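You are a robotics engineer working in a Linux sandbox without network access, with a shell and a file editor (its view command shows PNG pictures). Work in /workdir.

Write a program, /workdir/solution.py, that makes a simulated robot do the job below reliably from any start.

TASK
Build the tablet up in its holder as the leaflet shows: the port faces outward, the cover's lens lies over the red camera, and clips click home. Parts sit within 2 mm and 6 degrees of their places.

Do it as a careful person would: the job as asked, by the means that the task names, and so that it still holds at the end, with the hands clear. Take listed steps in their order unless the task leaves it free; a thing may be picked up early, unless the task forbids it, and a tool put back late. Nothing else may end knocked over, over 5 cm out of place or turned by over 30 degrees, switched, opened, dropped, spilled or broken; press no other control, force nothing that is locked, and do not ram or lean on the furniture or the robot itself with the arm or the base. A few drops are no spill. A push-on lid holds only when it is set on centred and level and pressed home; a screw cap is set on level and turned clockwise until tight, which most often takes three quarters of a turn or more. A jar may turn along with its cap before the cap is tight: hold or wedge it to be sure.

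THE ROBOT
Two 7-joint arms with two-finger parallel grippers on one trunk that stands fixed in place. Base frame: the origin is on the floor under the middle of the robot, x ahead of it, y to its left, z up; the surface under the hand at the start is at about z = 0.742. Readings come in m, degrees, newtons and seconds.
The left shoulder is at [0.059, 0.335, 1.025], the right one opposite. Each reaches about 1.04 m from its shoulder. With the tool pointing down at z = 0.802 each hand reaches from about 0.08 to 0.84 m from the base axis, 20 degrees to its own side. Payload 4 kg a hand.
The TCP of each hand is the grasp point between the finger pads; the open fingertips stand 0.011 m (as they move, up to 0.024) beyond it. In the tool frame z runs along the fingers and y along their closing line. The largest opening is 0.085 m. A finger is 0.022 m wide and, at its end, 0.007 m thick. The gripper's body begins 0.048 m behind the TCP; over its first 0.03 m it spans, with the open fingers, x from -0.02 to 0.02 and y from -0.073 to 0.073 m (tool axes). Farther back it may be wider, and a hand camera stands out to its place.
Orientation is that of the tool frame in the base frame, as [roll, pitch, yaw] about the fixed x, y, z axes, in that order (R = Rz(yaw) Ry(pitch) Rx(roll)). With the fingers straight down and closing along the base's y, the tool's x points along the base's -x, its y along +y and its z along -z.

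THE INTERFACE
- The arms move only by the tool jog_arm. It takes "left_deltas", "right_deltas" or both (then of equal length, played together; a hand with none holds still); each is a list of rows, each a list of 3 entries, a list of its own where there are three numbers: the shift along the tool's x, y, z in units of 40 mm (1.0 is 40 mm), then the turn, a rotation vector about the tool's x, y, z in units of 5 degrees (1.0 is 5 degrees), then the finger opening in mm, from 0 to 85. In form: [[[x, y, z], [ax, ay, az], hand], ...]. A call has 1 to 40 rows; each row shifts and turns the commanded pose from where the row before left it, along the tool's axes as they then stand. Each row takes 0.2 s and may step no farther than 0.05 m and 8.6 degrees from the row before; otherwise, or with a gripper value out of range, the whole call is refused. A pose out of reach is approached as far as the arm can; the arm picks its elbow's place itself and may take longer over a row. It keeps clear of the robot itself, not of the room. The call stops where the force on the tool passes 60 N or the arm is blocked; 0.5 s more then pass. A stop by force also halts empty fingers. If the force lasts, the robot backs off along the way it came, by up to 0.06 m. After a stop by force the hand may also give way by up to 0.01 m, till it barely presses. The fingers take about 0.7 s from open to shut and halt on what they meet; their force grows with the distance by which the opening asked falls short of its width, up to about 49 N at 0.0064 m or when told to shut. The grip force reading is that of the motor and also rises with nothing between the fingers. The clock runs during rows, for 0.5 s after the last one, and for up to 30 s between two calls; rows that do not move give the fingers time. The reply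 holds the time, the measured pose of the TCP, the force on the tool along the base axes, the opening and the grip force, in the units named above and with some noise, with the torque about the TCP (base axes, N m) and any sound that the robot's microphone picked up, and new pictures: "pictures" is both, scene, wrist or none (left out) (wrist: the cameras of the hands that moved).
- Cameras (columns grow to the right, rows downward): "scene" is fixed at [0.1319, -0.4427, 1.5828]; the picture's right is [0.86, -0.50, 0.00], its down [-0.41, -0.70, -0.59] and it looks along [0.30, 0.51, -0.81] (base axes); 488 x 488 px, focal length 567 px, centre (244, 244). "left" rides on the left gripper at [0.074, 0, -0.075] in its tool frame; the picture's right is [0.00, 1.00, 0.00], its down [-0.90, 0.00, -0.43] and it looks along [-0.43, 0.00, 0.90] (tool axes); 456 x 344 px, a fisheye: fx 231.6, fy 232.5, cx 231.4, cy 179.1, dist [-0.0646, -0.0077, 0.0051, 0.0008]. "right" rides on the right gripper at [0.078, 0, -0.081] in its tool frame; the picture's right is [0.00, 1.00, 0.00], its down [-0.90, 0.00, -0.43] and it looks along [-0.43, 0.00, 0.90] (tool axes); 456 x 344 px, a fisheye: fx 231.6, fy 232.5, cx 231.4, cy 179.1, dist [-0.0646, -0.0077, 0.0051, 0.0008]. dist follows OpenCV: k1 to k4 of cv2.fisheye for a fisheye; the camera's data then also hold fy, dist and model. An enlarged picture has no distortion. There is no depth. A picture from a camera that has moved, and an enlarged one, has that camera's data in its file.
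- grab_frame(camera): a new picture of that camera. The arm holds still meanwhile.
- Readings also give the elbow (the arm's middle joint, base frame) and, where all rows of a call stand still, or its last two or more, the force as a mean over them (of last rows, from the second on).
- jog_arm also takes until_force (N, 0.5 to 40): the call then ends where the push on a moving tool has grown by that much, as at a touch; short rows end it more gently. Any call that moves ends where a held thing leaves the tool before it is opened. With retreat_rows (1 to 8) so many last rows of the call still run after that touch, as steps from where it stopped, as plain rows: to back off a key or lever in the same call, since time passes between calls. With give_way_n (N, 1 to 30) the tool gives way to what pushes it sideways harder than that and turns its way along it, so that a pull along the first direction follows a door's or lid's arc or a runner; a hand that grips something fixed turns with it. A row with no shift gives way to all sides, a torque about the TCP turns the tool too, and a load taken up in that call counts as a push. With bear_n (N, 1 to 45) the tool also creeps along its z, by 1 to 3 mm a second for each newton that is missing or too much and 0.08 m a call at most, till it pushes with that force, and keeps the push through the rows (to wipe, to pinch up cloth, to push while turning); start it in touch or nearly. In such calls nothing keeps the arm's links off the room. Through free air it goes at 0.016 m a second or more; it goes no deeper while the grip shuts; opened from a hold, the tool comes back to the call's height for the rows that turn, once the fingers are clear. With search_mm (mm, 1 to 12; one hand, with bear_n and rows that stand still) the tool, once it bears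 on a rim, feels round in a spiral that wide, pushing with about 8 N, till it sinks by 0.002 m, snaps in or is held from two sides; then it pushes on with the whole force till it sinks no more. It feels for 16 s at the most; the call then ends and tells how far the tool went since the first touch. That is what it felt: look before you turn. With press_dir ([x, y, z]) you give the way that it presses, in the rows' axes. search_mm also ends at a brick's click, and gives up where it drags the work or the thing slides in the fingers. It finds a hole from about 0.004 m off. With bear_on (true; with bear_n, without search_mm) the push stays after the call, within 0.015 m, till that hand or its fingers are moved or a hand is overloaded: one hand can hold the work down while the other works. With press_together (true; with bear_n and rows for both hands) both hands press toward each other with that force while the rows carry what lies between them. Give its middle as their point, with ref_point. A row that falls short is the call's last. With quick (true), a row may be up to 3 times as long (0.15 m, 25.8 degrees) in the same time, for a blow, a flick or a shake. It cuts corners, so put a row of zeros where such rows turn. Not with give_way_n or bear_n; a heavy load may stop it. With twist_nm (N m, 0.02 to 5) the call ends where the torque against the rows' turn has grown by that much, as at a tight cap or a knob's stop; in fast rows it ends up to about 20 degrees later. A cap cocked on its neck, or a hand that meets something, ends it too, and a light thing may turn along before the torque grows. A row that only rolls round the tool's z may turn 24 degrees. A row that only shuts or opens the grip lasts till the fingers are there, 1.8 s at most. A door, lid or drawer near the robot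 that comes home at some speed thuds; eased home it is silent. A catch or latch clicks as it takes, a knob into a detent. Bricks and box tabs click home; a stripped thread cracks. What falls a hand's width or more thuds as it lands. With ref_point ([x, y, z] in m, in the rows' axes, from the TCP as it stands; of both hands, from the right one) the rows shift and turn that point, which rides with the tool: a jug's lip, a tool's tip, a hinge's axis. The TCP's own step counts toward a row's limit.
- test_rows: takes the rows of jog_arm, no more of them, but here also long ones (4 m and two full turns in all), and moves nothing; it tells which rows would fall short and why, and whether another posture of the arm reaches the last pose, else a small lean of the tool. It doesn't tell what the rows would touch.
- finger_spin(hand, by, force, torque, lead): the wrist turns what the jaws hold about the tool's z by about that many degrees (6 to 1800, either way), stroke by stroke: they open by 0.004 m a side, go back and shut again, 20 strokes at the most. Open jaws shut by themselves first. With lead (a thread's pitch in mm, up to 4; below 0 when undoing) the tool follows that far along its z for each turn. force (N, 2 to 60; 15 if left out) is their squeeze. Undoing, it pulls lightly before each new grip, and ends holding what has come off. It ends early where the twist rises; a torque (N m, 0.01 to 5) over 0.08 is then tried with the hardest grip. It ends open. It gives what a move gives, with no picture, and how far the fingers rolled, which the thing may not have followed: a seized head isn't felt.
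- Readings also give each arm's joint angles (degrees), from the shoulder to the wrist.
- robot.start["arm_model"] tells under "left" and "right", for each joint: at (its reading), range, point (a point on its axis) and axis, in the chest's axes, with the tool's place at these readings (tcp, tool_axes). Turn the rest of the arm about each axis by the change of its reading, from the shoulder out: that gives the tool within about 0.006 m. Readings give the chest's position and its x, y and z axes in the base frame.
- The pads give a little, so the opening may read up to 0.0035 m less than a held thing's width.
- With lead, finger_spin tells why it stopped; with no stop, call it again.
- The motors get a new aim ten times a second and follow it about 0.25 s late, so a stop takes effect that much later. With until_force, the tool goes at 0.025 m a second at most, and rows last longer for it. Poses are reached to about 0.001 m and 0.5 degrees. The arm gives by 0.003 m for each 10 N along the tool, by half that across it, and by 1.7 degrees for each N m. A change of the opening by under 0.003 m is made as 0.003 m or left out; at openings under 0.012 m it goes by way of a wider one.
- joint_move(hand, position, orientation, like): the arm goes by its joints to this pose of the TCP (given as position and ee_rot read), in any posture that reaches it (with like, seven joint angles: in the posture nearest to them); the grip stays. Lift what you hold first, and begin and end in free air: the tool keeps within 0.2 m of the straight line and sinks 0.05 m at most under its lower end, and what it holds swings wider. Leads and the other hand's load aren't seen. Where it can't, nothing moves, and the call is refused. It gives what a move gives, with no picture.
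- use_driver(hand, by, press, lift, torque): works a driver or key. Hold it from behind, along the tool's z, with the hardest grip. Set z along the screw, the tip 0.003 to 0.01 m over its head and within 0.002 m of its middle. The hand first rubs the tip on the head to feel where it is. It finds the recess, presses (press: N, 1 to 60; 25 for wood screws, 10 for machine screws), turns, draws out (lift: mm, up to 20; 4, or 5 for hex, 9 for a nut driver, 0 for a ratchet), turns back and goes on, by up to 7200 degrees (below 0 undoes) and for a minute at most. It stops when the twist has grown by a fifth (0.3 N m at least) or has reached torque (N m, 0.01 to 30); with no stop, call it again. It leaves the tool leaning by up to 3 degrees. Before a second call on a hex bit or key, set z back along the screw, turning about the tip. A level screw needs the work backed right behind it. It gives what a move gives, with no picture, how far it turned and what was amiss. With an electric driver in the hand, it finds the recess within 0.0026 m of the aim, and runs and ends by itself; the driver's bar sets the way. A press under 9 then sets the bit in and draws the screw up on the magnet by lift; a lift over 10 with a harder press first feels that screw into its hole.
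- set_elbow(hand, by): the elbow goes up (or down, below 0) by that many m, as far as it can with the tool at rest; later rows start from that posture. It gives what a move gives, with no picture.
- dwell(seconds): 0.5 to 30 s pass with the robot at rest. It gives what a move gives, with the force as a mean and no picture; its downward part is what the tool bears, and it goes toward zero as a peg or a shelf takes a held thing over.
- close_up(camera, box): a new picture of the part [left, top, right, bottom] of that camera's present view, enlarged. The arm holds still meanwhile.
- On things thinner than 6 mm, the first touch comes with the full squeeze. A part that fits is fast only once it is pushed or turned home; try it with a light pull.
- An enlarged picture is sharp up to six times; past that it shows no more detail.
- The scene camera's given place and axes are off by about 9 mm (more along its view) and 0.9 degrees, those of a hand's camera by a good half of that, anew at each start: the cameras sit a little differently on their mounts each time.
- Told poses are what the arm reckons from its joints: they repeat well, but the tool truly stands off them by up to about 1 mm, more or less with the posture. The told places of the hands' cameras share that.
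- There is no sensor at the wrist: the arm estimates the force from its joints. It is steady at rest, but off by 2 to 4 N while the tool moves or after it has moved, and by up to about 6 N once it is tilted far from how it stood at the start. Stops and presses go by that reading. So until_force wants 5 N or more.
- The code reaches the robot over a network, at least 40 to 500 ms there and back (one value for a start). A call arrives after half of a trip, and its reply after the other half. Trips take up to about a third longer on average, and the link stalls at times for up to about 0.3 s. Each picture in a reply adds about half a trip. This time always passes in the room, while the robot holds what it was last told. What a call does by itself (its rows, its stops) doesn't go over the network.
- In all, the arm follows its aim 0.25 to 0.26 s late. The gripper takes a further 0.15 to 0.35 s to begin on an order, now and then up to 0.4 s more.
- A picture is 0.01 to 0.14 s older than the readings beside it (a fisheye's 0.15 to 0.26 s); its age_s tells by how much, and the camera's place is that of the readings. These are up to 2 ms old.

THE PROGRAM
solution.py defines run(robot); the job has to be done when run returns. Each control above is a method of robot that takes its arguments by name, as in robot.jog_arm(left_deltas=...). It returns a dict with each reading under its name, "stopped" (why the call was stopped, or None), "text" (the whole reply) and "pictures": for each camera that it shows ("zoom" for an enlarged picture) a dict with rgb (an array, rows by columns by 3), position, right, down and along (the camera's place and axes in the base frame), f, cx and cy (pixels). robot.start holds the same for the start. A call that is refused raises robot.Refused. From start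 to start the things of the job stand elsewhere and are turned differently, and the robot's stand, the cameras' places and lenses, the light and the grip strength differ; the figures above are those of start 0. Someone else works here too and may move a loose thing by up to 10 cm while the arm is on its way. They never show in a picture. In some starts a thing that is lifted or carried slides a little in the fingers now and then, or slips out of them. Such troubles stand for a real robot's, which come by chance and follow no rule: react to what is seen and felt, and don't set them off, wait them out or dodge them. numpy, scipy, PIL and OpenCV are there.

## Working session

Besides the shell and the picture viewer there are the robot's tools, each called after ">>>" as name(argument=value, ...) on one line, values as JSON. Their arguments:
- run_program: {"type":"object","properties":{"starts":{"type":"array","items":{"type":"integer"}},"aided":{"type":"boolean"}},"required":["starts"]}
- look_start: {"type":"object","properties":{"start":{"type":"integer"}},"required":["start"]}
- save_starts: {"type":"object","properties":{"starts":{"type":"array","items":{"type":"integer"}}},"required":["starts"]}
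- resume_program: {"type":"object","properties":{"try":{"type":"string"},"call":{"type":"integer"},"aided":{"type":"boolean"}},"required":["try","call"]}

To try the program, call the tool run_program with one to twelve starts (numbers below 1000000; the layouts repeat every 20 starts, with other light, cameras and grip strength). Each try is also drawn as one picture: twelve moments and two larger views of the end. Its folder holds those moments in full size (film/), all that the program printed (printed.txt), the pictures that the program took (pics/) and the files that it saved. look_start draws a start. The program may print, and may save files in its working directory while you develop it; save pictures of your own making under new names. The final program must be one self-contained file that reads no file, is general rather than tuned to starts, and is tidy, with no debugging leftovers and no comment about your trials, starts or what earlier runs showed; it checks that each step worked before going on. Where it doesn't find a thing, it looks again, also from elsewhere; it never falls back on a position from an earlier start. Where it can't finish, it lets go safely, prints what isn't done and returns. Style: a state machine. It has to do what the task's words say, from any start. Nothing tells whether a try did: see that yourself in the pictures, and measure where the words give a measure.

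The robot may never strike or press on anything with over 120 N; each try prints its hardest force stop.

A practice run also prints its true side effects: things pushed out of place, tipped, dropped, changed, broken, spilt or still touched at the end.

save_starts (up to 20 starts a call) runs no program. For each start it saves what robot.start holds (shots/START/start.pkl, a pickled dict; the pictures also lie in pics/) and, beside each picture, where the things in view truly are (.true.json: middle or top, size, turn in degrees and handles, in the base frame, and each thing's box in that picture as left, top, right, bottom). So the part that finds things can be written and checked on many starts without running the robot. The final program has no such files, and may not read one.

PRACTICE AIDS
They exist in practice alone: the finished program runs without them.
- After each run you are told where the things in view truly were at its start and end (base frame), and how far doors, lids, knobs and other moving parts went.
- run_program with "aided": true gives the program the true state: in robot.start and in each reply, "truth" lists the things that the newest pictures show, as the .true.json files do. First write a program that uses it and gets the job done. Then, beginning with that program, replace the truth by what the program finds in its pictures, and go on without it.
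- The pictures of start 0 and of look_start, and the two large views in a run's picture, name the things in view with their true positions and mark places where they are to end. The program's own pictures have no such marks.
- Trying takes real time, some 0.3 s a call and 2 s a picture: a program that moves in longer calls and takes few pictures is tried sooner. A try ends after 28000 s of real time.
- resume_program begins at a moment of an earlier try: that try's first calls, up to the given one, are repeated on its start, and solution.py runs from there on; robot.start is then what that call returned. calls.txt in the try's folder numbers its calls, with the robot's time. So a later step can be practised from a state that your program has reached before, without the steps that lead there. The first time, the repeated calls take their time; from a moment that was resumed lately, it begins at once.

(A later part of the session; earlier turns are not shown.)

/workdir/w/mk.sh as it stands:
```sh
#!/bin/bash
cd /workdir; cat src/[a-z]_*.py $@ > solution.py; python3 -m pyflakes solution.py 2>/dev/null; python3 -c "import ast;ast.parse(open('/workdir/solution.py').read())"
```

```bash
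cd /workdir && cat src/e_setup.py src/f_grips.py
```

```text
# --------------------------------------------------------------- calibration

CALIBRATION_VIEWS = [(240, 0, 12, 0, 0), (200, 0, 10, 0, 60), (200, 0, 10, 0, -60), (240, 0, 32, -20, 0),
                     (210, 90, 8, 0, 0), (170, 180, 10, 0, 0), (300, 180, 8, 0, 0)]


def spot_tablet(arm):
    """The tablet's rough frame, from high views."""
    for x, y in ((540, 0), (540, 150), (540, -150), (380, 0)):
        middle = pose(x, y, TABLE_Z + FLOOR_RISE)
        arm.travel(arm.nearest(arm.viewpoint(middle[:3, 3], 380, 0, 12)), CRUISE, opening=85)
        picture = arm.look(middle[:3, 3], 230)
        _, rough = Plan(picture, middle, 250, 0.35).search(TABLET, range(0, 360, 4))[0]
        at, support = settle_on_tablet(picture, rough, range(-30, 31, 6), (-3, -1.5, 0, 1.5, 3))
        if support > 0.45:
            return pose(*at[:2, 3], middle[2, 3], yaw_of(at))
    raise Setback('the tablet was not found')


def settle_on_tablet(picture, guess, depths, yaws):
    """Where the tablet seems to be in a picture whose camera is only roughly known."""
    found = [Plan(picture, along_ray(picture, guess, depth), (135, 95), 0.6).search(TABLET, yaws)[0]
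             for depth in depths]
    return fit([picture], TABLET, max(found, key=lambda f: f[0])[1], (5, 5, 5, 1, 1, 2), reaches=WIDE)


def calibrate(arm, guess):
    """Finds how the camera sits on the hand, and where this arm reckons the tablet to be."""
    views, unknowns, arm.tablet = [], np.zeros(10), guess

    def solve(height, doubt):
        def residuals(x):
            tablet = guess @ pose(*x[6:])
            seen = [v.residuals(tablet, reach, v.picture.told @ twist(x[:6])) for v in views]
            return np.concatenate([*seen, x[:6] / (8, 8, 15, 1, 1, 1), [(tablet[2, 3] - height) / doubt]])

        for reach in (30, 3, 0.6):
            unknowns[:] = least_squares(residuals, unknowns).x
        arm.mount, arm.tablet = twist(unknowns[:6]), guess @ pose(*unknowns[6:])

    for distance, yaw, slant, lean, aside in CALIBRATION_VIEWS:
        middle = arm.tablet[:3, 3]
        arm.travel(arm.nearest(arm.viewpoint(middle, distance, yaw * arm.sign, slant, lean, aside)), CRUISE, opening=85)
        picture = arm.look(middle, 120)
        depths = (-5, 0, 5) if views else range(-30, 31, 6)
        at, support = settle_on_tablet(picture, arm.tablet, depths, (-1.5, 0, 1.5))
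        if support > 0.5:
            views.append(Edges(picture, TABLET, at))
            views[-1].find(at, 0.6)
            solve(guess[2, 3], 3)
            floor = picture.sample(picture.project(apply(at, lattice(np.arange(-50, 51, 5), np.arange(-45, 15, 5)))))
            arm.gain = arm.gain * (np.array(COLOURS['floor']) / np.median(floor, (0, 1))) ** (1 / len(views))
    if len(views) < 4:
        raise Setback(f'the {arm.side} camera could not be calibrated')
    bay = min((arm.tablet @ pose(x, -25) for x in (-33, 33)), key=lambda p: -arm.sign * p[1, 3])
    above = pose(*bay[:2, 3], bay[2, 3] + tip_depth(0) + 10)
    arm.travel(above, CRUISE, opening=0)
    height = arm.feel(lifted(above, -25))
    arm.rise(CRUISE)
    if height is None:
        raise Setback('the floor of the frame was not felt')
    solve(height - tip_depth(0), 0.05)


def mat_colour(arm):
    """The colour of the mat, as it is seen round the holder."""
    middle = arm.tablet[:3, 3]
    arm.travel(arm.overlook(middle, 330, 45 * arm.sign), CRUISE, opening=85)
    picture = arm.look(middle, 180)
    points, normals = TABLET.box.outline(3)
    around = apply(arm.tablet, np.c_[points + 20 * normals, np.full(len(points), -FLOOR_RISE)])
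    return np.median(picture.sample(picture.project(around[None])), (0, 1))


class Mat:
    """The outline of the work mat. It lies in a row with others; before and behind that row the table is bare."""

    def __init__(self, colour, pictures, tablet):
        plans = [Plan(picture, tablet @ pose(z=-FLOOR_RISE), (450, 350), 1.0) for picture in pictures]
        mask = np.uint8(np.max([likeness(plan.image, colour) * plan.seen for plan in plans], 0) > 0.5)
        for operation, size in ((cv2.MORPH_CLOSE, 5), (cv2.MORPH_OPEN, 25)):
            mask = cv2.morphologyEx(mask, operation, np.ones((size, size), np.uint8))
        if not mask.any():
            raise Setback('the mat was not found')
        outline = max(cv2.findContours(mask, cv2.RETR_EXTERNAL, cv2.CHAIN_APPROX_SIMPLE)[0], key=cv2.contourArea)
        middle, size, angle = cv2.minAreaRect(outline)
        at = plans[0].base @ pose(*(middle - plans[0].counts), 0, angle + 90 * (size[0] < size[1]))
        self.at = at @ pose(yaw=180 * (at[0, 1] < 0))      # its y points away from the robot
        self.half = np.sort(size)[::-1] / 2 + 0.5

    def dip(self, points, margin=0.0):
        """How far the ground lies under the mat's level at each point."""
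        return MAT_THICK * (abs(apply(inverse(self.at), points)[..., 1]) > self.half[1] + margin)

    def is_even(self, points):
        """Whether the points lie all on the mat or all on the bare table."""
        return (abs(apply(inverse(self.at), points)[:, :2]) < self.half - 1).all() or self.dip(points, 1).all()

    def overhang(self, points):
        """How far the points reach past the mat towards the table's front edge."""
        return max(0.0, -apply(inverse(self.at), points)[:, 1].min() - self.half[1])


# --------------------------------------------------------------------- grips

SPREAD = 5.5              # the fingers come down this much wider than the part
CHAMFER = 1.5             # of the fingertips
PITCH = 25.0              # a hand that leans so far takes a thin plate with the corners of its fingertips


def release(width):
    """The opening that lets go of a part."""
    return max(width + 3.5, 13.0)


def pitched(at, pitch):
    return at @ twist((0, 0, 0, 0, pitch, 0))


def raised(hand, by):
    """The hand that much higher, moved in the plane of its pads."""
    across = hand[:3, 1]
    up = (0, 0, 1) - across[2] * across
    return pose(*(by * up / up[2])) @ hand


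def on_corners(spot, pitch, width):
    """The hand that leans away from its camera with the lower corners of its fingertips at that spot."""
    return pitched(spot, pitch) @ pose(-FINGER_HALF * np.sign(pitch), 0, tip_depth(width))


class Bench:
    """A map of the table with a cell for each millimetre: 0 is bare mat, 1 is taken or unseen."""

    def __init__(self, colour):
        self.colour = colour      # of the mat
        self.busy = np.ones((1600, 1100), np.float32)

    def cells(self, points):
        x, y = np.clip(np.round(points[..., :2]) + (0, 800), 0, (1099, 1599)).astype(int).reshape(-1, 2).T
        return y, x

    def note(self, picture, middle, half):
        plan = Plan(picture, pose(*np.round(middle[:2]), TABLE_Z + 3), half, 1.0)
        busy = (np.linalg.norm(plan.edges, axis=2) ** 2 + 1 - likeness(plan.image, self.colour)) / 2
        grid = apply(plan.base, lattice(*(np.arange(-n, n + 1) for n in plan.counts)))
        self.busy[self.cells(grid[plan.seen])] = busy[plan.seen]

    def vacate(self, model, at):
        """Notes that a part was taken from there: the mat is bare now, unless something propped the part up."""
        propped = apply(at, model.corners)[:, 2].max() > TABLE_Z + 3.5
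        self.busy[self.cells(apply(at, model.footprint(14 if propped else 4, 0.6)))] = propped

    def clutter(self, points, weights=1.0):
        return float(np.mean(self.busy[self.cells(points)] * weights))


@dataclass
class Grip:
    """A way of taking a part from where it lies."""

    arm: Arm
    source: np.ndarray        # the part's frame, of those that its symmetry allows
    hand: np.ndarray          # where the hand closes
    width: float
    room: float               # between the fingertips and the ground
    bite: float               # how far the flats of the pads overlap the part
    direct: bool              # whether the part can go into its place as held
    cost: float = 0.0

    def footprint(self):
        """Points under and beside the open fingertips, and how low the fingers come at each: 1 is the lowest."""
        points = apply(self.hand, pads(self.width + 5, self.width + 3) * (1, 1, 0) - (0, 0, tip_depth(self.width)))
        return points, np.clip(1 - (points[:, 2] - points[:, 2].min()) / 8, 0, 1)

    def covers(self, points):
        """The share of the points that lie under the open fingertips."""
        x, y, _ = abs(apply(inverse(self.hand), points)).T
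        return np.mean((x < FINGER_HALF + 2) & (y < self.width / 2 + 12) & (y > self.width / 2))


def clearance_needed(part, built, held, width, margin=0.3):
    """How high over its place the part still is when the fingers that hold it meet something."""
    return headroom([(built, np.eye(4))], part.slot @ inverse(held), pads(width, release(width), margin))


def hand_poses(part, at, pitch):
    """Ways of setting the fingertips square beside the part, down to its underside."""
    model = part.model
    for axis, flip, step, turn in itertools.product([k for k in (0, 1) if part.widths[k]], (0, 180), range(-3, 4),
                                                    range(0, 360, max(45, model.period))):
        source, width = at @ pose(yaw=turn), part.widths[axis]
        offset = step * np.clip(model.size[1 - axis] / 12, 2.5, 9)
        top = source @ pose(yaw=90 - 90 * axis + flip) @ pose(offset, 0, part.rim)
        across, along = top[:3, 1], unit(np.cross(top[:3, 1], (0, 0, 1)))
        spot = frame(np.c_[along, across, np.cross(along, across)], top[:3, 3]) @ pose(z=-part.rim)
        if tilt_of(spot) < 38:
            yield source, on_corners(spot @ pose(2 * np.sign(pitch)), pitch, width), width, tilt_of(spot), abs(step)


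def grips_at_pitch(part, at, arms, built, mat, pitch):
    tablet = arms[0].tablet
    level, lowest = tablet[2, 3] - FLOOR_RISE, apply(at, part.model.corners)[:, 2].min()
    surface, dip = (lowest, mat.dip(at[:3, 3])) if lowest < level + 2.2 else (level, 0.0)
    scene = [(built, tablet)] + [(BATTERY, at)] * (part.model is BATTERY)      # a finger may stand on its flap
    upright, lean = tilt_of(at) < 18 and not part.rolls and pitch >= 0, abs(pitch)
    chamfer = CHAMFER * (np.cos(np.radians(lean)) - np.sin(np.radians(lean)))

    def in_reach(arm, hand):
        return arm.reaches(hand) and arm.reaches(lifted(hand, 50))

    for source, hand, width, bank, offset in hand_poses(part, at, pitch):
        able = [arm for arm in arms if in_reach(arm, hand)]
        if not able:
            continue
        tips = apply(hand, pads(width, width + SPREAD, 0))
        surely, maybe = ((surface + np.maximum(0, dip - mat.dip(tips, margin)) - tips[:, 2]).max()
                         for margin in (-1.2, 1.2))
        ground = max(maybe, headroom(scene, hand, pads(width, width + SPREAD, 0.8)))
        deepest = max(part.lowest, ground + (0 if part.thin and pitch else 0.4))
        options = [(False, deepest, 3.0)]
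        for margin, penalty in ((2.2, 0.0), (1.0, 1.0)) if upright and maybe - surely < 0.6 else ():
            needed = clearance_needed(part, built, inverse(hand) @ source, width, margin)
            options.append((True, max(deepest, needed - max(part.drop, part.clip) + 0.5), penalty))
        for arm, (direct, rise, penalty) in itertools.product(able, options):
            closing, bite = raised(hand, rise), part.rim - rise / np.cos(np.radians(bank)) - chamfer
            stops = [closing] + [arm.tablet @ part.slot @ inverse(source) @ closing] * direct
            if bite > 0 and in_reach(arm, stops[-1]):
                shallow = 8 * (1.2 - bite) if part.thin else 4 * (0.9 - bite)
                cost = (penalty + max(0.0, shallow) - min(bite, 2.5) + 0.15 * offset + 0.03 * bank
                        + (-0.1 if part.rolls else 0.02) * width + (0.02 if part.thin else 0.08) * lean
                        + 0.05 * sum(map(arm.exposure, stops)) + 2 * sum(map(arm.doubt, stops))
                        + np.mean([arm.wind(stop) + apart(stop, pose(*arm.shoulder)) for stop in stops]) / 500)
                yield Grip(arm, source, closing, width, rise - ground, bite, direct, cost)


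def possible_grips(part, at, arms, built, mat, cramped=False):
    """The grips that the known surroundings and the arms' reach allow; the hand leans only where it has to."""
    grips = []
    for pitches in ((0, PITCH),) if part.thin else ((0,), (PITCH / 2, PITCH)):
        if cramped or mat.dip(at[:3, 3]) or not grips:
            grips += [grip for pitch in pitches for grip in grips_at_pitch(part, at, arms, built, mat, pitch)]
    return grips or list(grips_at_pitch(part, at, arms, built, mat, -PITCH))
```

```bash
cd /workdir && sed -n 1,370p src/g_job.py
```

```text
# ------------------------------------------------------------------- the job

SURVEY_TILES = [[(365, 100), (615, 100), (615, 300), (365, 300)],
                [(340, 30), (590, 70), (640, 230), (590, 400), (340, 400), (340, 220)]]
HOVER = 26.0              # over a grip, for the last look
HARDEST_PUSH = 51.0       # N
GIVE = 0.3                # of the arm, mm for each N
SLACK = 2.0               # a dragging finger goes so far before the part follows
SWINGS = [(60, -30), (25, -25)]      # the hand's pitches that roll a part from its back to its side, and on
CREDIT = {0: 2.0, 1: 0.75, 2: 1.0}   # by the rolls that a lie needs: plain blocks match more easily
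MAX_FAILED_GRIPS = 2      # at one place; then the part is moved
MAX_SETBACKS = 14         # for each part
MAX_SURVEYS = 3           # for each part


class State(Enum):
    SET_UP = auto()
    CHOOSE = auto()
    SURVEY = auto()
    FIND = auto()
    RUMMAGE = auto()
    APPROACH = auto()
    PICK = auto()
    CARRY = auto()
    SEAT = auto()
    SET_ASIDE = auto()
    ROLL = auto()
    NUDGE = auto()
    SHOVE = auto()
    CHECK = auto()
    PRESS = auto()
    INSPECT = auto()
    RECOVER = auto()
    RELOCATE = auto()
    FINISH = auto()
    DONE = auto()


class Job:
    """The state machine: each state is the method of that name, which returns the next state."""

    def __init__(self, robot):
        self.arms = [Arm(robot, 'left'), Arm(robot, 'right')]
        self.bench, self.mat, self.views, self.known_leads = None, None, [], {}
        self.done, self.built = [], assembly([])
        self.shaken, self.inspections = [], 0      # `shaken` are parts that have left their places again
        self.begin(PARTS[0])

    def begin(self, part):
        self.part = part                        # or a stand-in for it
        self.lies = [part, *stand_ins(part)]
        self.at, self.picture = None, None      # where the part was last seen, and in what
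        self.lost_at = None                     # where it slipped out of the fingers
        self.grip, self.held = None, None       # `held` is the part's frame in the hand's
        self.leads, self.glances, self.failed_grips, self.slides = [], [], [], []
        self.blanks = []                        # places that looked like the part but proved to be empty
        self.setbacks, self.surveys, self.detours, self.freeings = 0, 0, 0, 0
        self.aim_off = np.zeros(2)              # makes up for a near miss, along the base's axes
        self.sunk, self.pressed, self.cramped, self.tablet_lost = False, False, False, False
        self.listen()

    def step(self, state):
        return getattr(self, state.name.lower())()

    def after_setback(self, state, reason):
        print(f'{self.part.name}, {state.name.lower()}: {reason}')
        self.setbacks += 1
        self.cramped = isinstance(reason, Shortfall)
        if state is State.FINISH:
            return State.DONE
        if self.setbacks > MAX_SETBACKS + 2:
            return State.FINISH
        return State.RECOVER if self.mat else State.SET_UP

    # What the states share.

    @property
    def mat_level(self):
        return self.arm.tablet[2, 3] - FLOOR_RISE

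    @property
    def scene(self):
        return [(self.built, self.arm.tablet)]

    @property
    def clicked(self):
        return any(arm.clicked for arm in self.arms)

    def listen(self):
        """Forgets the clicks that were heard so far."""
        for arm in self.arms:
            arm.clicked = False

    def use(self, arm):
        """Gets the other arm out of the way."""
        for other in self.arms:
            if other is not arm:
                other.park()
        self.arm = arm
        return arm

    def arm_nearest(self, at):
        return min(self.arms, key=lambda arm: apart(at, pose(*arm.shoulder)))

    def middle(self, at):
        model = self.part.model
        return apply(at, (0, 0, (model.box.bottom + model.face) / 2))

    def resting(self, at):
        """That frame, level and let down on to the mat, the table or the tablet."""
        under = highest(self.scene, apply(at, self.part.model.footprint(0, 4)))
        return pose(*at[:2, 3], np.median(np.maximum(under, self.mat_level - self.mat.dip(at[:3, 3]))), yaw_of(at))

    def best_grip(self, at, arms):
        def cost(grip):
            points, lowness = grip.footprint()
            clutter = self.bench.clutter(points, lowness) if self.part.lowest < 0 else 0
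            retry = sum(5 * failed.covers(points) * lowness.mean() - min(grip.bite, 3) for failed in self.failed_grips)
            return (grip.cost + 6 * clutter + retry + 0.2 * (grip.arm is not self.arm)
                    + 3 * self.detours * (not grip.direct))

        grips = possible_grips(self.part, at, arms, self.built, self.mat, bool(self.failed_grips))
        return min(grips, key=cost, default=None)

    def on_tablet(self, at):
        return highest(self.scene, at[None, :3, 3])[0] > self.mat_level

    def ruled_out(self, at):
        """Whether what looks like the part there is its twin or a print, or has proved to be nothing."""
        tablet, original = self.arm.tablet, self.lies[0].model
        taken = [part for part in (PARTS if self.part.rolls else self.done) if part.model is original]
        return (any(apart(at, tablet @ part.slot) < (9 if self.part.rolls else 5) for part in taken)
                or at[0, 3] > tablet[0, 3] + LEAFLET_FOOT
                or any(apart(at, blank) < 4 + original.radius / 3 for blank in self.blanks))

    def matches(self, views, finer=1.0):
        """Places in these pictures that look like the part, the likeliest first; the tablet's own edges don't count."""
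        model, slot, found = self.part.model, self.arm.tablet @ self.part.slot, []
        for picture, middle, half in views:
            for score, at in scan(picture, model, middle, half, count=15, finer=finer):
                if apart(at, slot) > 9:
                    score *= unexplained(picture, model, at, self.scene)[model.points[:, 2] > 0].mean()
                if score > 0.07 and not self.ruled_out(at):
                    found.append((score, at))
        return [at for _, at in sorted(found, key=lambda f: -f[0])]

    def gather_leads(self, views):
        """The distinct matches in these pictures; the tablet counts once the part has been lost."""
        leads, lost = [], self.at is not None or self.surveys > 0
        margin = self.part.model.radius / 2
        for at in self.matches([(picture, middle, half + margin) for picture, middle, half in views]):
            if all(apart(at, other) > 8 for other in leads) and (lost or not self.on_tablet(at)):
                leads.append(at)
        return [self.resting(at) for at in leads]

    def examine(self, lead, yaw, leniency=0.0):
        """Looks down on a place; tells whether the part is there, and notes just where."""
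        model, arm = self.part.model, self.arm
        half, middle = model.radius + 16, self.middle(lead)
        view = arm.overlook(middle, max(165, 2.1 * half), yaw)
        if view is None:
            return False
        arm.travel(view, CRUISE, opening=85)
        self.picture = picture = arm.look(middle, half)
        self.bench.note(picture, middle, half)
        levels = [along_ray(picture, lead, rise)[:3, 3] for rise in ((0, 6) if model.radius > 30 else (0,))]
        guesses = self.matches([(picture, level, half) for level in levels], finer=1.5)
        return any(self.confirm(picture, guess, leniency) for guess in guesses[:2])

    def confirm(self, picture, guess, leniency):
        """Tells whether a match in the picture is the part; the poorer the match, the better its edges have to fit."""
        part, model = self.part, self.part.model
        score, at = pinpoint(picture, model, guess, (-3, 0, 3) if model.radius > 30 else (0,))
        rivals = (CREDIT[lie.rolls] * scan(picture, lie.model, at[:3, 3], model.radius + 4, finer=1.5)[0][0]
                  for lie in self.lies if lie is not part)
        plain = len(model.solids) == 1
        if score < (0.22 if plain else 0.14) or self.ruled_out(at):
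            return False
        if CREDIT[part.rolls] * score < max(rivals, default=0):
            return False
        sure = score > (0.55 if plain else 0.22)
        seen, support = fit_freely([picture], model, at, self.scene)
        if support < (part.proof - leniency if sure else 0.72):
            if plain and not sure and highest(self.scene, apply(at, model.footprint(4, 4))).max() < self.mat_level:
                return False
            seen, support = fit_perched(picture, model, at, self.scene, self.mat_level)
            if support < (0.65 if score > 0.55 else 0.8):
                return False
        at_home = sure and apart(seen, self.arm.tablet @ part.slot) < 6
        if not at_home and novelty(picture, model, seen, self.scene) < (0.3 if plain else 0.14):
            self.blanks.append(at)
            return False
        if model is SHIELD and is_hollow(picture, model, seen):
            self.part = self.lies[1]
        self.at = seen
        self.failed_grips = [grip for grip in self.failed_grips if apart(grip.source, seen) < 15]
        return True

    def follow(self, lead):
        """Examines a lead with the arm that would take the part from there."""
        grip = self.best_grip(lead, self.arms)
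        arm = self.use(grip.arm if grip else self.arm_nearest(lead))
        return self.examine(lead, yaw_of(grip.hand) if grip else 45 * arm.sign, leniency=0.04 * self.surveys)

    def glance_at(self, at):
        """Takes a wide view round a place."""
        middle, half = at[:3, 3], 110 + self.part.model.radius
        view = self.arm.overlook(middle, 300, yaw_of(self.arm.at))
        if view is not None:
            self.arm.travel(view, CRUISE)
            self.glances.append((self.arm.look(middle, half), middle, half))

    def sight_lying(self, close):
        """How the part lies; unless a close picture confirms it, the one from above is added for height and tilt."""
        model, above = self.part.model, self.picture
        if model.radius < 30:
            at, support = fit_freely([close], model, self.at, self.scene)
            alike = unit(above.eye - at[:3, 3]) @ unit(close.eye - at[:3, 3]) > np.cos(np.radians(18))
            if alike or support > 0.8 and apart(at, self.at) < 1.2 and self.mat.is_even(apply(at, model.corners)):
                return at, support
        return fit_freely([above, close], model, self.at, self.scene)

    def tablet_in(self, picture, others):
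        """The tablet's frame as that picture has it, so that the camera's errors cancel."""
        at, support = fit([picture], self.built, self.arm.tablet, (1, 1, 0.1, 0.05, 0.05, 0.2), others)
        self.tablet_lost = support < 0.3
        return self.arm.tablet if self.tablet_lost else at

    def socket_in(self, picture, tablet, others):
        """The part's place in that picture; one on a loose host goes by the host."""
        host = next((part for part in self.done if part.model is self.part.host), None)
        if host is not None:
            rest = assembly([part for part in self.done if part is not host])
            at, support = fit([picture], host.model, tablet @ host.slot, (0.8, 0.8, 0.1, 0.05, 0.05, 0.4),
                              [(rest, tablet), *others])
            if support > 0.5:
                tablet = at @ inverse(host.slot)
        return tablet @ self.part.slot

    def follow_tablet(self, seen, share):
        """Moves both arms' notion of the tablet by that share towards where it was seen."""
        shift = inverse(self.arm.tablet) @ seen
        for arm in self.arms:
            arm.tablet = arm.tablet @ pose(*(share * shift[:2, 3]), 0, share * yaw_of(shift))

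    def in_place(self, part, at, tablet):
        error = inverse(tablet @ part.slot) @ at
        return apart(error, pose()) < 1.6 and (part.model is MOTOR or abs(wrap(yaw_of(error), part.model.period)) < 4.5)

    def seated(self):
        """Whether the last look from above showed the part in its place."""
        if self.part.rolls or apart(self.at, self.arm.tablet @ self.part.slot) > 5:
            return False
        tablet = self.tablet_in(self.picture, [(self.part.model, self.at)])
        self.follow_tablet(tablet, 0.4)
        return self.in_place(self.part, self.at, tablet)

    def carry_height(self):
        """The height of the TCP that takes the held part just over everything, and higher off the mat."""
        tablet = self.arm.tablet
        clear = max(self.mat_level + COVER.height + 8, tablet[2, 3] + self.built.height + 8)
        if abs(self.arm.at[1, 3] - tablet[1, 3]) > 330:
            clear += 25
        lowest = apply(self.arm.at @ self.held, self.part.model.corners)[:, 2].min()
        return self.arm.at[2, 3] + clear - lowest

    def still_held(self):
        if not self.arm.holds(self.grip.width):
            raise Setback('it slipped out of the fingers')

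    def let_go(self, height=0.0):
        """Opens the fingers, with the TCP at least that high, and lifts them off."""
        arm = self.arm
        if arm.at[2, 3] < height - 0.3:
            arm.move(lifted(arm.aim, height - arm.aim[2, 3]))
        self.at, self.held = arm.at @ self.held, None
        arm.move(lifted(arm.aim, arm.at[2, 3] - arm.aim[2, 3]), opening=release(self.grip.width), rest=4)
        arm.rise(arm.at[2, 3] + 30, 10)

    def accept(self):
        self.done.append(self.part)
        self.built = assembly(self.done)
        return State.CHOOSE

    def touch(self, point, yaw, leeway=7.0):
        """Lets shut fingers, square to yaw, down on to a point; gives how far above it they rest, or None."""
        for arm in sorted(self.arms, key=lambda a: a is not self.arm):
            poses = [pose(*point[:2], point[2] + tip_depth(0), yaw + turn) for turn in range(0, 360, 90)]
            top = min(filter(arm.reaches, poses), key=lambda at: abs(arm.wind(at) - arm.wind(arm.at)), default=None)
            if top is not None:
                self.use(arm).travel(lifted(top, leeway), top[2, 3] + leeway + 18, opening=0)
                felt = arm.feel(lifted(top, -6))
                return None if felt is None else felt - top[2, 3]
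        raise Setback('no arm reaches it')

    def crowding(self, points, level):
        """How much there is at these points that rises over that level."""
        return np.mean(highest(self.scene, points) > level + 0.5) + self.bench.clutter(points)

    def open_ground(self, step, hindrance=lambda way: 0):
        """A direction in which the part can slide into the open and that was not tried yet, and where it ends."""
        model, at = self.part.model, self.at
        underside, around = apply(at, model.footprint(-0.5, 2)), model.footprint(13, 2)
        places = []
        for angle in range(0, 360, step):
            way = apply(pose(yaw=yaw_of(at) + angle), (1, 0, 0))
            tried = [earlier for origin, earlier in self.slides if apart(origin, at) < 8]
            cost = hindrance(way) + sum(max(0.0, way @ earlier) ** 2 for earlier in tried)
            for distance in range(4, 57, 4):
                shift = pose(*(distance * way))
                if self.mat.overhang(apply(shift, underside)) > self.mat.overhang(underside):
                    break
                if headroom(self.scene, shift, underside) > max(1.0, headroom(self.scene, np.eye(4), underside)):
                    break
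                place = self.resting(shift @ at)
                crowded = self.crowding(apply(place, around), place[2, 3])
                snagged = sum(grip.covers(apply(shift, underside)) for grip in self.failed_grips)
                back = sum(apart(origin, place) < 12 for origin, _ in self.slides)
                if self.arm_nearest(place).exposure(lifted(place, 30)) < 10:
                    places.append((cost + crowded + snagged + back + 0.002 * distance, way, shift @ levelled(at)))
        if not places:
            raise Setback('it is hemmed in')
        _, way, goal = min(places, key=lambda place: place[0])
        self.slides.append((at, way))
        return way, goal

    def way_to_free(self):
        """How a part that cannot be gripped is moved: flat on the mat it is mostly shoved, otherwise mostly nudged."""
        on_mat = apply(self.at, self.part.model.corners)[:, 2].min() < self.mat_level + 2.5
        flat, for_a_change = tilt_of(self.at) < 8, self.freeings % 3 == 2
        self.freeings, self.failed_grips = self.freeings + 1, self.failed_grips[1:]
        return State.SHOVE if on_mat and flat != for_a_change else State.NUDGE

    def seek_at(self, at):
        """Ends a detour that has left the part there."""
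        self.at, self.failed_grips, self.pressed = at, [], False
        self.leads.insert(0, self.resting(at))
        self.detours += 1
        return State.FIND if self.setbacks + self.detours <= MAX_SETBACKS else State.FINISH

    # The states.

    def set_up(self):
        guess = None
        self.arm.park()
        for arm in self.arms:
            self.use(arm)
            calibrate(arm, spot_tablet(arm) if guess is None else guess)
            guess = arm.tablet
        self.bench = Bench(mat_colour(self.arm))
        self.take_views(SURVEY_TILES[0], 8)
        self.mat = Mat(self.bench.colour, [picture for picture, _, _ in self.views], self.arm.tablet)
        return State.CHOOSE

    def take_views(self, tiles, yaw):
        views = []
        for arm in sorted(self.arms, key=lambda a: a is not self.arm):
            self.use(arm)
            for x, y in tiles:
                middle = np.array([x, y * arm.sign, self.mat_level])
                arm.travel(arm.nearest(arm.viewpoint(middle, 310, yaw * arm.sign, 8)), CRUISE, opening=85)
                views.append((arm.look(middle, 140), middle, 150))
                self.bench.note(*views[-1])
        self.views, self.known_leads = views, {}

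    def choose(self):
        todo = [part for part in PARTS if part not in self.done]
```

```bash
cd /workdir && sed -n 371,730p src/g_job.py; cat w/devtools.py
```

```text
        if not todo:
            return State.FINISH
        if todo[0].model is COVER and self.part is not todo[0] and self.inspections < 3:
            return State.INSPECT
        self.begin(todo[0])
        if self.part in self.shaken:
            self.at = self.arm.tablet @ self.part.slot
            self.leads = [self.at]
            return State.FIND
        if self.part.model not in self.known_leads:
            self.known_leads[self.part.model] = self.gather_leads(self.views)[:3]
        self.leads = self.known_leads[self.part.model]
        return State.FIND

    def survey(self):
        """Looks over the whole table again, each time from other places."""
        self.surveys += 1
        if self.surveys == MAX_SURVEYS:
            self.blanks = []
        if self.surveys > MAX_SURVEYS:
            print(f'{self.part.name}: not found')
            return State.FINISH
        self.take_views(SURVEY_TILES[self.surveys % 2], 8 + 25 * self.surveys)
        self.leads = self.known_leads[self.part.model] = self.gather_leads(self.views)[:5]
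        return State.FIND

    def find(self):
        """Follows the leads; where the first one fails, it looks round it before going on."""
        self.part, self.glances = self.lies[0], []
        while self.leads:
            lead = self.leads.pop(0)
            if self.follow(lead):
                return State.PRESS if not self.pressed and self.seated() else State.APPROACH
            if not self.glances:
                self.glance_at(lead if self.lost_at is None else self.resting(self.lost_at))
                self.leads[:0] = self.gather_leads(self.glances)[:2]
        return State.RUMMAGE if self.surveys or self.at is not None else State.SURVEY

    def rummage(self):
        """Looks whether the part has tumbled on to another face, first of all near where it was lost."""
        last_seen = [self.resting(at) for at in (self.lost_at, self.at) if at is not None][:1]
        for self.part in self.lies[1:]:
            leads = self.gather_leads(self.views if self.surveys else self.glances)
            near = [lead for lead in leads if last_seen and apart(lead, last_seen[0]) < 90]
            if any(map(self.follow, near[:2] + last_seen + leads[:self.surveys])):
                return State.APPROACH
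        self.part = self.lies[0]
        return State.SURVEY

    def approach(self):
        """Hovers over the grip and takes a close look, till that look no longer changes the grip."""
        model = self.part.model
        for looks in range(3):
            grip = self.best_grip(self.at, self.arms)
            if grip is None or len(self.failed_grips) > MAX_FAILED_GRIPS:
                return self.way_to_free()
            if looks and grip.arm is self.arm and self.arm.miss(raised(grip.hand, HOVER)) < 12:
                break
            self.grip, arm = grip, self.use(grip.arm)
            arm.travel(raised(grip.hand, HOVER), CRUISE - 30, opening=grip.width + SPREAD)
            at, support = self.sight_lying(arm.look(self.middle(self.at), model.radius + 8))
            corners = apply(at, model.corners)[:, 2]
            if support < self.part.proof - 0.2 or corners.min() < self.mat_level - 4.5:
                self.failed_grips.append(grip)
                raise Setback('it is not seen there from close by')
            self.at = at if np.ptp(corners) > 2.2 + model.radius / 40 else levelled(at)
        self.grip = grip
        return State.PICK

    def pick(self):
        """Feels for the ground beside the part, closes at the planned height and lifts."""
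        grip, arm = self.grip, self.use(self.grip.arm)
        self.failed_grips.append(grip)
        hand, source = grip.hand, grip.source
        if arm.miss(raised(hand, HOVER)) > 1.5:
            arm.travel(raised(hand, HOVER), CRUISE - 30, opening=grip.width + SPREAD)
        if arm.move(raised(hand, HOVER - 2), raised(hand, grip.bite + 4), step=5, until_force=8):
            raise Setback('a finger met something on the way down')
        shorter = tip_depth(grip.width) - tip_depth(grip.width + SPREAD)
        felt = arm.feel(raised(hand, -(grip.room + shorter + 6 if grip.room < 4.5 else 0)))
        if felt is not None:
            error = felt + shorter + grip.room - hand[2, 3]
            on_ground = apply(arm.at, pads(arm.width, arm.width))[:, 2].min() < self.mat_level + 0.8
            if error < (1.8 if on_ground else 1.2):
                hand, source = lifted(hand, error), lifted(source, error)
            elif error - grip.room < grip.bite - 0.5:
                hand = lifted(hand, max(0.0, error - grip.room + 0.3))
            else:
                raise Setback('a finger met something beside it')
        if self.part.thin and grip.room < 0.5:
            arm.move(lifted(hand, -1.5))
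        else:
            arm.sink(hand)
        arm.move(opening=grip.width - (2 if self.part.thin else 5), rest=5)
        self.held = inverse(arm.at) @ source
        if not arm.holds(grip.width):
            self.failed_grips += [grip] * (MAX_FAILED_GRIPS if arm.squeeze < 6 and self.on_tablet(source) else 0)
            self.let_go()
            raise Setback('the fingers did not close on it')
        arm.rise(self.carry_height(), 8)
        self.still_held()
        self.failed_grips.pop()
        self.pressed, self.blanks, self.lost_at = False, [], None
        self.listen()
        self.bench.vacate(self.part.model, source)
        return State.CARRY if grip.direct else State.SET_ASIDE

    def carry(self):
        arm = self.arm
        hover = arm.tablet @ lifted(self.part.slot, 12) @ inverse(self.held)
        arm.travel(hover, self.carry_height())
        self.still_held()
        return State.SEAT

    def sight_held(self):
        """Measures how the part lies in the fingers, and gives its place from the same picture."""
        arm, model = self.arm, self.part.model
        picture = arm.look(self.middle(arm.at @ self.held), model.radius + 22)
        expected = picture.hand @ self.held
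        at, support = fit([picture], model, expected, (1.5, 1.5, model.radius / 60, 0.7, 0.7, 2), self.scene)
        if support < 0.65:
            shift = pinpoint(picture, model, levelled(expected))[1] @ inverse(levelled(expected))
            slid, better = fit_freely([picture], model, shift @ expected, self.scene)
            if better > support + 0.15:
                at, support = slid, better
        if support < self.part.proof - 0.2:
            raise Setback('it does not lie right in the fingers')
        self.held = inverse(picture.hand) @ at
        return self.socket_in(picture, self.tablet_in(picture, [(model, at)]), [(model, at)])

    def seat(self):
        """Lines the part up with its place and lowers it till it rests, or till the fingers do."""
        arm, part = self.arm, self.part
        for attempt in range(3):
            goal = pose(*self.aim_off) @ self.sight_held() @ inverse(self.held)
            clear, near = (clearance_needed(part, self.built, self.held, self.grip.width, margin) + 0.5
                           for margin in (0.3, 2.0))
            rests = max(clear, part.clip)
            if rests > max(part.drop, part.clip) + 2.5 or not arm.reaches(goal):
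                raise Setback('it cannot be set in as it is held')
            arm.move(lifted(goal, 9), lifted(goal, max(rests + 3, 7.5 * (part.model is BOARD))), step=3, rest=1)
            lowest = lifted(goal, clear if clear > part.clip + 1.5 else -6)
            if arm.feel(lowest) is None and arm.holds(self.grip.width):
                arm.sink(lifted(lowest, 0.3))
            self.still_held()
            gap = arm.at[2, 3] - goal[2, 3]
            on_fingers = abs(gap - near) < 1 and near < part.clip + 2.8 and part.clip
            if self.clicked or on_fingers or gap < rests + (0.9 if attempt < 2 else 4):
                self.sunk = self.clicked or gap < 1.1 and not part.clip
                self.let_go(0.0 if self.clicked else goal[2, 3] + (near if on_fingers else clear))
                return State.CHECK
            arm.move(lifted(goal, max(9, gap + 4)), rest=3)
        raise Setback('it did not come to rest in its place')

    def set_aside(self):
        """Puts the part down on bare mat, where it can be taken anew or be rolled over."""
        arm, part, tablet = self.arm, self.part, self.arm.tablet
        part_at, area = arm.at @ self.held, part.model.footprint(28 if part.rolls else 14, 4)
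        lowest = apply(part_at, part.model.corners)[:, 2].min()
        turns = [90 * arm.sign - yaw_of(arm.at)] if part.rolls else range(0, 360, 45)
        moves = [pose(x, y, self.mat_level, turn) @ pose(*-part_at[:2, 3], -lowest)
                 for x in np.arange(310, tablet[0, 3] + 1, 15) for y in range(-240, 241, 15) for turn in turns]

        def cost(move):
            return (self.bench.clutter(apply(move @ part_at, area)) + abs(wrap(yaw_of(move))) / 30000
                    + apart(move @ part_at, pose(tablet[0, 3] - 140, tablet[1, 3] / 2)) / 4000)

        def handy(move):
            if part.rolls:
                return all(arm.reaches(pitched(levelled(move @ arm.at), pitch)) for pitch in SWINGS[0])
            grips = possible_grips(part, self.resting(move @ part_at), self.arms, self.built, self.mat)
            return any(grip.direct for grip in grips)

        moves = [move for move in sorted(moves, key=cost) if arm.reaches(move @ arm.at)]
        goal = next(filter(handy, moves[:24]), moves[0]) @ arm.at
        arm.travel(lifted(goal, 8), self.carry_height())
        self.still_held()
        arm.feel(lifted(goal, -8))
        self.let_go()
        return State.ROLL if part.rolls else self.seek_at(self.at)

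    def roll(self):
        """Brings a tumbled part back on to its feet: the hand takes it leaning one way and swings to the other."""
        arm, width, height = self.arm, self.grip.width, self.part.top
        spot = pose(*self.at[:2, 3], self.mat_level, yaw_of(arm.at))
        across = np.ptp(apply(inverse(spot) @ self.at, self.part.model.corners)[:, 0])
        inset = 7.5 if self.lies[0].model is MOTOR else 9      # the pads have to reach the middle of a disc
        for start, end in SWINGS[-self.part.rolls:]:
            edge = spot @ pose(-across / 2)
            hand = on_corners(edge @ pose(inset, 0, 0.6), start, width)
            down = pose(*(spot[:3, 0] * (across + height) / 2)) @ pitched(edge, end - start) @ inverse(edge) @ hand
            arm.travel(lifted(hand, height + 12), 0, opening=width + SPREAD)
            arm.move(hand, step=4, rest=1)
            arm.move(opening=width - 5, rest=5)
            if not arm.holds(width):
                raise Setback('the fingers did not close on it')
            arm.move(lifted(hand, 20), lifted(down, 20), lifted(down, FINGER_HALF - inset), step=5, rest=2)
            arm.move(opening=width + SPREAD, rest=4)
            arm.rise(arm.at[2, 3] + across + 12, 10)
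            across, height = height, across
        return self.seek_at(spot)

    def nudge(self):
        """Slides a part that cannot be gripped by its top: into its place, or into the open."""
        part, start = self.part, levelled(self.at)
        error = inverse(start) @ self.arm.tablet @ part.slot
        turn = wrap(yaw_of(error), part.model.period)
        if apart(error, pose()) < 6 and abs(turn) < 10 and self.detours % 3 < 2 and not part.rolls:
            goal = start @ pose(*error[:2, 3] * (1 + SLACK / (apart(error, pose()) + 0.1)), 0, turn)
        else:
            _, goal = self.open_ground(30)
        proud, arm = self.touch(apply(self.at, (0, 0, part.top)), yaw_of(start), leeway=16), self.arm
        if proud is None or proud < -0.75 * part.top or headroom(self.scene, arm.at, pads(0, 0)) > -0.8:
            self.blanks.append(self.at)
            self.failed_grips = []
            raise Setback('it is not felt where it was seen')
        arm.move(goal @ inverse(start) @ arm.aim, step=1.5, rest=3, bear_n=8)
        arm.rise(arm.at[2, 3] + 30, 10)
        self.bench.vacate(part.model, start)
        return self.seek_at(goal)

    def shove(self):
        """Pushes a part that cannot be gripped into the open, from a side where the shut fingers find room."""
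        start, fingerprint = levelled(self.at), lattice(*[np.linspace(-12, 12, 13)] * 2).reshape(-1, 3)
        corners = apply(self.at, self.part.model.corners)

        def stands(way):
            """Spots behind the part, each with its cost and with how far the part's near end rises over it."""
            rear = corners[(corners @ way).argmin()]
            behind = (start[:3, 3] - rear) @ way + FINGER_HALF + 2
            heading = pose(*start[:2, 3], self.mat_level, np.degrees(np.arctan2(way[1], way[0])))
            for aside in (0, -7, 7):
                spot = heading @ pose(-behind, aside)
                rise = max(0.0, headroom(self.scene, spot, fingerprint))
                reach = rear[2] + self.part.rim - spot[2, 3] - rise
                clutter = 0.2 if rise else self.bench.clutter(apply(spot, fingerprint))
                yield 3 * clutter + 4 * (reach < 2.5 and rise > 0), lifted(spot, rise), reach

        way, goal = self.open_ground(90, lambda way: min(stand[0] for stand in stands(way)))
        _, spot, reach = min(stands(way), key=lambda stand: stand[0])
        proud, arm = self.touch(spot[:3, 3], yaw_of(spot), leeway=24), self.arm
        if proud is not None and proud > max(0.8, reach - 1.5):
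            raise Setback('the fingers found no room beside it')
        low = lifted(arm.aim, arm.at[2, 3] - arm.aim[2, 3] + 0.8)
        arm.move(low)
        arm.move(pose(*(way * (apart(goal, start) + 4))) @ low, step=4, until_force=8)
        arm.move(pose(*(-3 * way)) @ arm.aim)
        arm.rise(arm.at[2, 3] + 30, 10)
        self.bench.vacate(self.part.model, start)
        return self.seek_at(goal)

    def check(self):
        """Looks from above whether the part lies in its place; if not, it is taken again."""
        if not self.examine(self.arm.tablet @ self.part.slot, yaw_of(self.arm.at), leniency=0.15):
            raise Setback('it is not seen in its place')
        if not self.seated():
            miss = self.at[:2, 3] - (self.arm.tablet @ self.part.slot)[:2, 3]
            self.aim_off = (self.aim_off - miss) / 2 * (np.linalg.norm(miss) < 4)
            raise Setback('it lies off its place')
        return self.accept() if self.sunk else State.PRESS

    def press(self):
        """Feels with shut fingers that the part lies flat; a clip is pushed till it clicks."""
        part = self.part
        top, yaw = apply(self.arm.tablet @ part.slot, (0, 0, part.top)), yaw_of(self.arm.tablet)
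        self.pressed = True
        proud, arm = self.touch(top, yaw), self.arm
        home = part.clip / 2 if part.clip else 0.8
        if proud is not None and (part.clip or proud > home) and proud < part.clip + 3:
            for force in (15, 30, 45) if part.clip else (10,):
                if not self.clicked:
                    arm.move(rest=6, bear_n=force)
            if part.clip and not self.clicked:
                arm.move(lifted(arm.aim, -HARDEST_PUSH * GIVE), step=0.6, rest=3)
            if not self.clicked:
                proud = self.touch(top, yaw)
        arm.rise(arm.at[2, 3] + 35)
        if proud is None or proud < -1.5:
            self.blanks.append(self.at)
            raise Setback('it is not felt in its place')
        needs_click = part.model in (COVER, PEN)      # these hardly sink, so their height does not tell
        if not self.clicked and (needs_click or proud > home or part.clip and proud < -0.9):
            raise Setback('it did not go home')
        return self.accept()

    def inspect(self):
        """Before the cover hides them, sees that all parts are still in their places."""
        self.inspections += 1
        arm = self.use(self.arm_nearest(self.arm.tablet))
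        pictures = {}
        for x in (-70, 0, 70):
            middle = apply(arm.tablet, (x, 0, 0))
            arm.travel(arm.overlook(middle, 190, 45 * arm.sign), CRUISE, opening=85)
            picture = arm.look(middle, 85)
            pictures[x] = picture, self.tablet_in(picture, [])
        self.shaken = []
        for part in self.done:
            picture, tablet = pictures[min(pictures, key=lambda x: abs(x - part.place[0]))]
            rest = assembly([other for other in self.done if other is not part])
            at, support = fit([picture], part.model, tablet @ part.slot, (1.5, 1.5, 0.1, 1, 1, 3), [(rest, tablet)])
            if support < 0.4 or not self.in_place(part, at, tablet):
                print(f'{part.name}: no longer seen in its place')
                self.shaken.append(part)
        self.done = [part for part in self.done if part not in self.shaken]
        self.built = assembly(self.done)
        self.begin(next(part for part in PARTS if part not in self.done))
        return State.CHOOSE

    def recover(self):
        """Gets the hand free and empty, and takes up the trail of the part again."""
        arm = self.arm
        if self.held is not None and not arm.holds(self.grip.width):
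            self.at = self.lost_at = arm.at @ self.held
            self.held = None
        arm.rise(CRUISE - 30 if self.held is None else self.carry_height(), 8)
        if self.cramped:
            arm.park(unwind=True)
        if self.held is not None:
            return State.SET_ASIDE
        if self.at is not None:
            self.leads.insert(0, self.resting(self.at))
        if self.setbacks > MAX_SETBACKS:
            return State.FINISH
        return State.RELOCATE if self.tablet_lost or self.setbacks % 3 == 0 else State.FIND

    def relocate(self):
        """Sees whether the tablet itself has moved."""
        self.tablet_lost = False
        arm = self.use(self.arm_nearest(self.arm.tablet))
        middle = arm.tablet[:3, 3]
        arm.travel(arm.overlook(middle, 330, 45 * arm.sign), CRUISE, opening=85)
        picture = arm.look(middle, 220)
        _, rough = Plan(picture, arm.tablet, 220, 0.5).search(self.built, range(-30, 31, 2))[0]
        at, support = fit([picture], self.built, rough, (3, 3, 0.1, 0.05, 0.05, 2), reaches=WIDE)
        if support > 0.45 and (apart(at, arm.tablet) > 1.5 or abs(yaw_of(inverse(arm.tablet) @ at)) > 1):
            self.follow_tablet(at, 1.0)
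        return State.FIND

    def finish(self):
        """Lets down whatever is still held and takes the hands away."""
        arm = self.arm
        if self.held is not None:
            arm.feel(lifted(arm.aim, self.mat_level - 8 - (arm.at @ self.held)[2, 3]))
            self.let_go()
        for arm in self.arms:
            arm.park()
        return State.DONE


def run(robot):
    job, state = Job(robot), State.SET_UP
    while state is not State.DONE:
        try:
            state = job.step(state)
        except (Setback, robot.Refused) as reason:
            state = job.after_setback(state, reason)
    missing = [part.name for part in PARTS if part not in job.done]
    print('Not done: ' + ', '.join(missing) if missing else 'The tablet is built.')


import pickle, time
np.set_printoptions(suppress=True,precision=2,linewidth=170)
import builtins,re
DEVLOG=open('dev.txt','w')
def print(*a):
    builtins.print(*a,file=DEVLOG,flush=True)
    if re.match(r'Not done|The tablet',str(a[0])): builtins.print(*a)
class Rec:
    def __init__(s,robot):
        s.r=robot; s.start=robot.start; s.Refused=robot.Refused; s.n=0; s.t=0
    def __getattr__(s,name):
        f=getattr(s.r,name)
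        def g(**kw):
            r=s.last=f(**kw); s.n+=1; s.t=r.get('time',s.t)
            for l in r['text'].split('\n'):
                if 'out of reach' in l: print('   [%d] %s'%(s.n,l[:250]))
                if l.startswith('heard'): print('   [%d] %s'%(s.n,l[:200]), r.get('heard'))
            if r.get('stopped') and 'as much as was asked' not in r['stopped']: print('   [%d] STOP %s'%(s.n,r['stopped'][:200]))
            return r
        return g
SHOTS=[]; PICS={}; JOB=[]; DEPTH=[0]; WINDS=[]
def NAME(m):
    n=next((k for k,v in globals().items() if v is m),None)
    return n or getattr(m,'label',None) or [PARTS.index(p) for p in getattr(m,'parts',[])]
_stand_ins=stand_ins
def stand_ins(part):
    out=_stand_ins(part)
    for s,k in zip(out,(2,1,3)): s.model.label='%s/%d'%(NAME(part.model),k)
    return out
_assembly=assembly
def assembly(parts):
    m=_assembly(parts); m.parts=list(parts); return m
def pic_id(pic):
    if not hasattr(pic,'id'):
        pic.id=len(PICS)
        PICS[pic.id]=dict(data={k:v for k,v in pic.data.items() if k!='rgb'},png=cv2.imencode('.png',pic.data['rgb'][...,::-1])[1],camera=pic.camera,gain=pic.gain,hand=getattr(pic,'hand',None),width=getattr(pic,'width',None))
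    return pic.id
def shot(tag,pics,model,at,others=(),start=None):
    SHOTS.append(dict(tag=tag,pics=[pic_id(p) for p in pics],at=at,start=start,model=NAME(model),others=[(NAME(m),a) for m,a in others]))
    return len(SHOTS)-1
_look=Arm.look
def look(self,point,half):
    p=_look(self,point,half); p.width=self.width; pic_id(p); return p
Arm.look=look
_read=Arm.read
def read(self,reply):
    _read(self,reply)
    if hasattr(self,'shoulder'): WINDS.append((self.sign,self.wind(self.at),tilt_of(self.at),*self.at[:3,3],*reply[self.side+'_joint angles']))
Arm.read=read
_feel=Arm.feel
def feel(self,goal):
    r=_feel(self,goal); print('     feel',r and round(r,1),'tips %.1f'%(self.at[2,3]-tip_depth(self.width)),'rel',(inverse(pose(*goal[:3,3]))@self.at)[:3,3],self.reply[self.side+'_wrist_force']); return r
Arm.feel=feel
_move=Arm.move
def move(self,*g,**k):
    r=_move(self,*g,**k)
    if 'bear_n' in k: print('     bear',k['bear_n'],'z %.1f'%self.at[2,3],self.reply[self.side+'_wrist_force'])
    elif 'opening' in k and k.get('rest',0)>3: print('     fingers %.1f -> %.1f, %.0f N'%(k['opening'],self.width,self.squeeze),self.reply[self.side+'_wrist_force'])
    return r
Arm.move=move
def logged(name):
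    f=globals()[name]
    def g(pictures,model,start,*a,**k):
        DEPTH[0]+=1
        try: at,q=f(pictures,model,start,*a,**k)
        finally: DEPTH[0]-=1
        if not DEPTH[0]:
            others=k.get('others',(a[1] if len(a)>1 else ()) if name=='fit' else a[0])
            i=shot(JOB[0].state_name+' '+JOB[0].part.name,pictures,model,at,others,start); n=NAME(model)
            print('     #%d %s %s q=%.2f'%(i,name,n if isinstance(n,str) else 'built',q),at[:3,3],'yaw %.1f tilt %.1f'%(yaw_of(at),tilt_of(at)),'d',untwist(inverse(start)@at))
        return at,q
    globals()[name]=g
logged('fit'); logged('fit_freely')
_pinpoint=pinpoint
def pinpoint(*a):
    r=_pinpoint(*a); print('     pinpoint %.2f'%r[0]); return r
_so=novelty
def novelty(*a):
    r=_so(*a)
    if r<0.3: print('     ghost %.2f'%r)
    return r
_inplace=Job.in_place
def in_place(self,part,at,tablet):
    print('     offset',part.name,untwist(inverse(tablet@part.slot)@at)); return _inplace(self,part,at,tablet)
Job.in_place=in_place
_gather=Job.gather_leads
def gather(self,views):
    r=_gather(self,views); print('     leads',[(*a[:3,3].round().tolist(),round(yaw_of(a))) for a in r[:5]]); return r
Job.gather_leads=gather
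_step=Job.step
def step(self,state):
    JOB[:]=[self]; self.state_name=state.name; R=self.arms[0].robot
    print('%s %s [call %d, %.0f s, cpu %.0f]'%(state.name,self.part.name,R.n,R.t,time.process_time()))
    if state is State.PICK:
        g=self.grip; print('     grip',g.arm.side,'hand',g.hand[:3,3],'yaw %.0f'%yaw_of(g.hand),'rel',untwist(inverse(g.source)@g.hand),'w %.1f room %.1f bite %.1f'%(g.width,g.room,g.bite),g.direct,'cost %.2f'%g.cost,'expo %.0f'%g.arm.exposure(g.hand))
    r=_step(self,state)
    if state is State.SET_UP:
        for a in self.arms: print(a.side,a.tablet[:3,3],yaw_of(a.tablet),untwist(a.mount),a.gain)
    return r
Job.step=step
_run=run
def run(robot):
    try: _run(Rec(robot))
    finally:
        j=JOB[0]
        pickle.dump(dict(shots=SHOTS,pics=PICS,winds=WINDS,busy=np.uint8(j.bench.busy*255),mat=j.bench.colour,views=[(p.id,m,h) for p,m,h in j.views],cal={a.side:dict(mount=a.mount,gain=a.gain,tablet=a.tablet,camera=a.camera) for a in j.arms}),open('log.pkl','wb'))
```

```bash
cd /workdir && w/mk.sh w/devtools.py && cp -r src w/src_bak045
```

```text
(no output)
```

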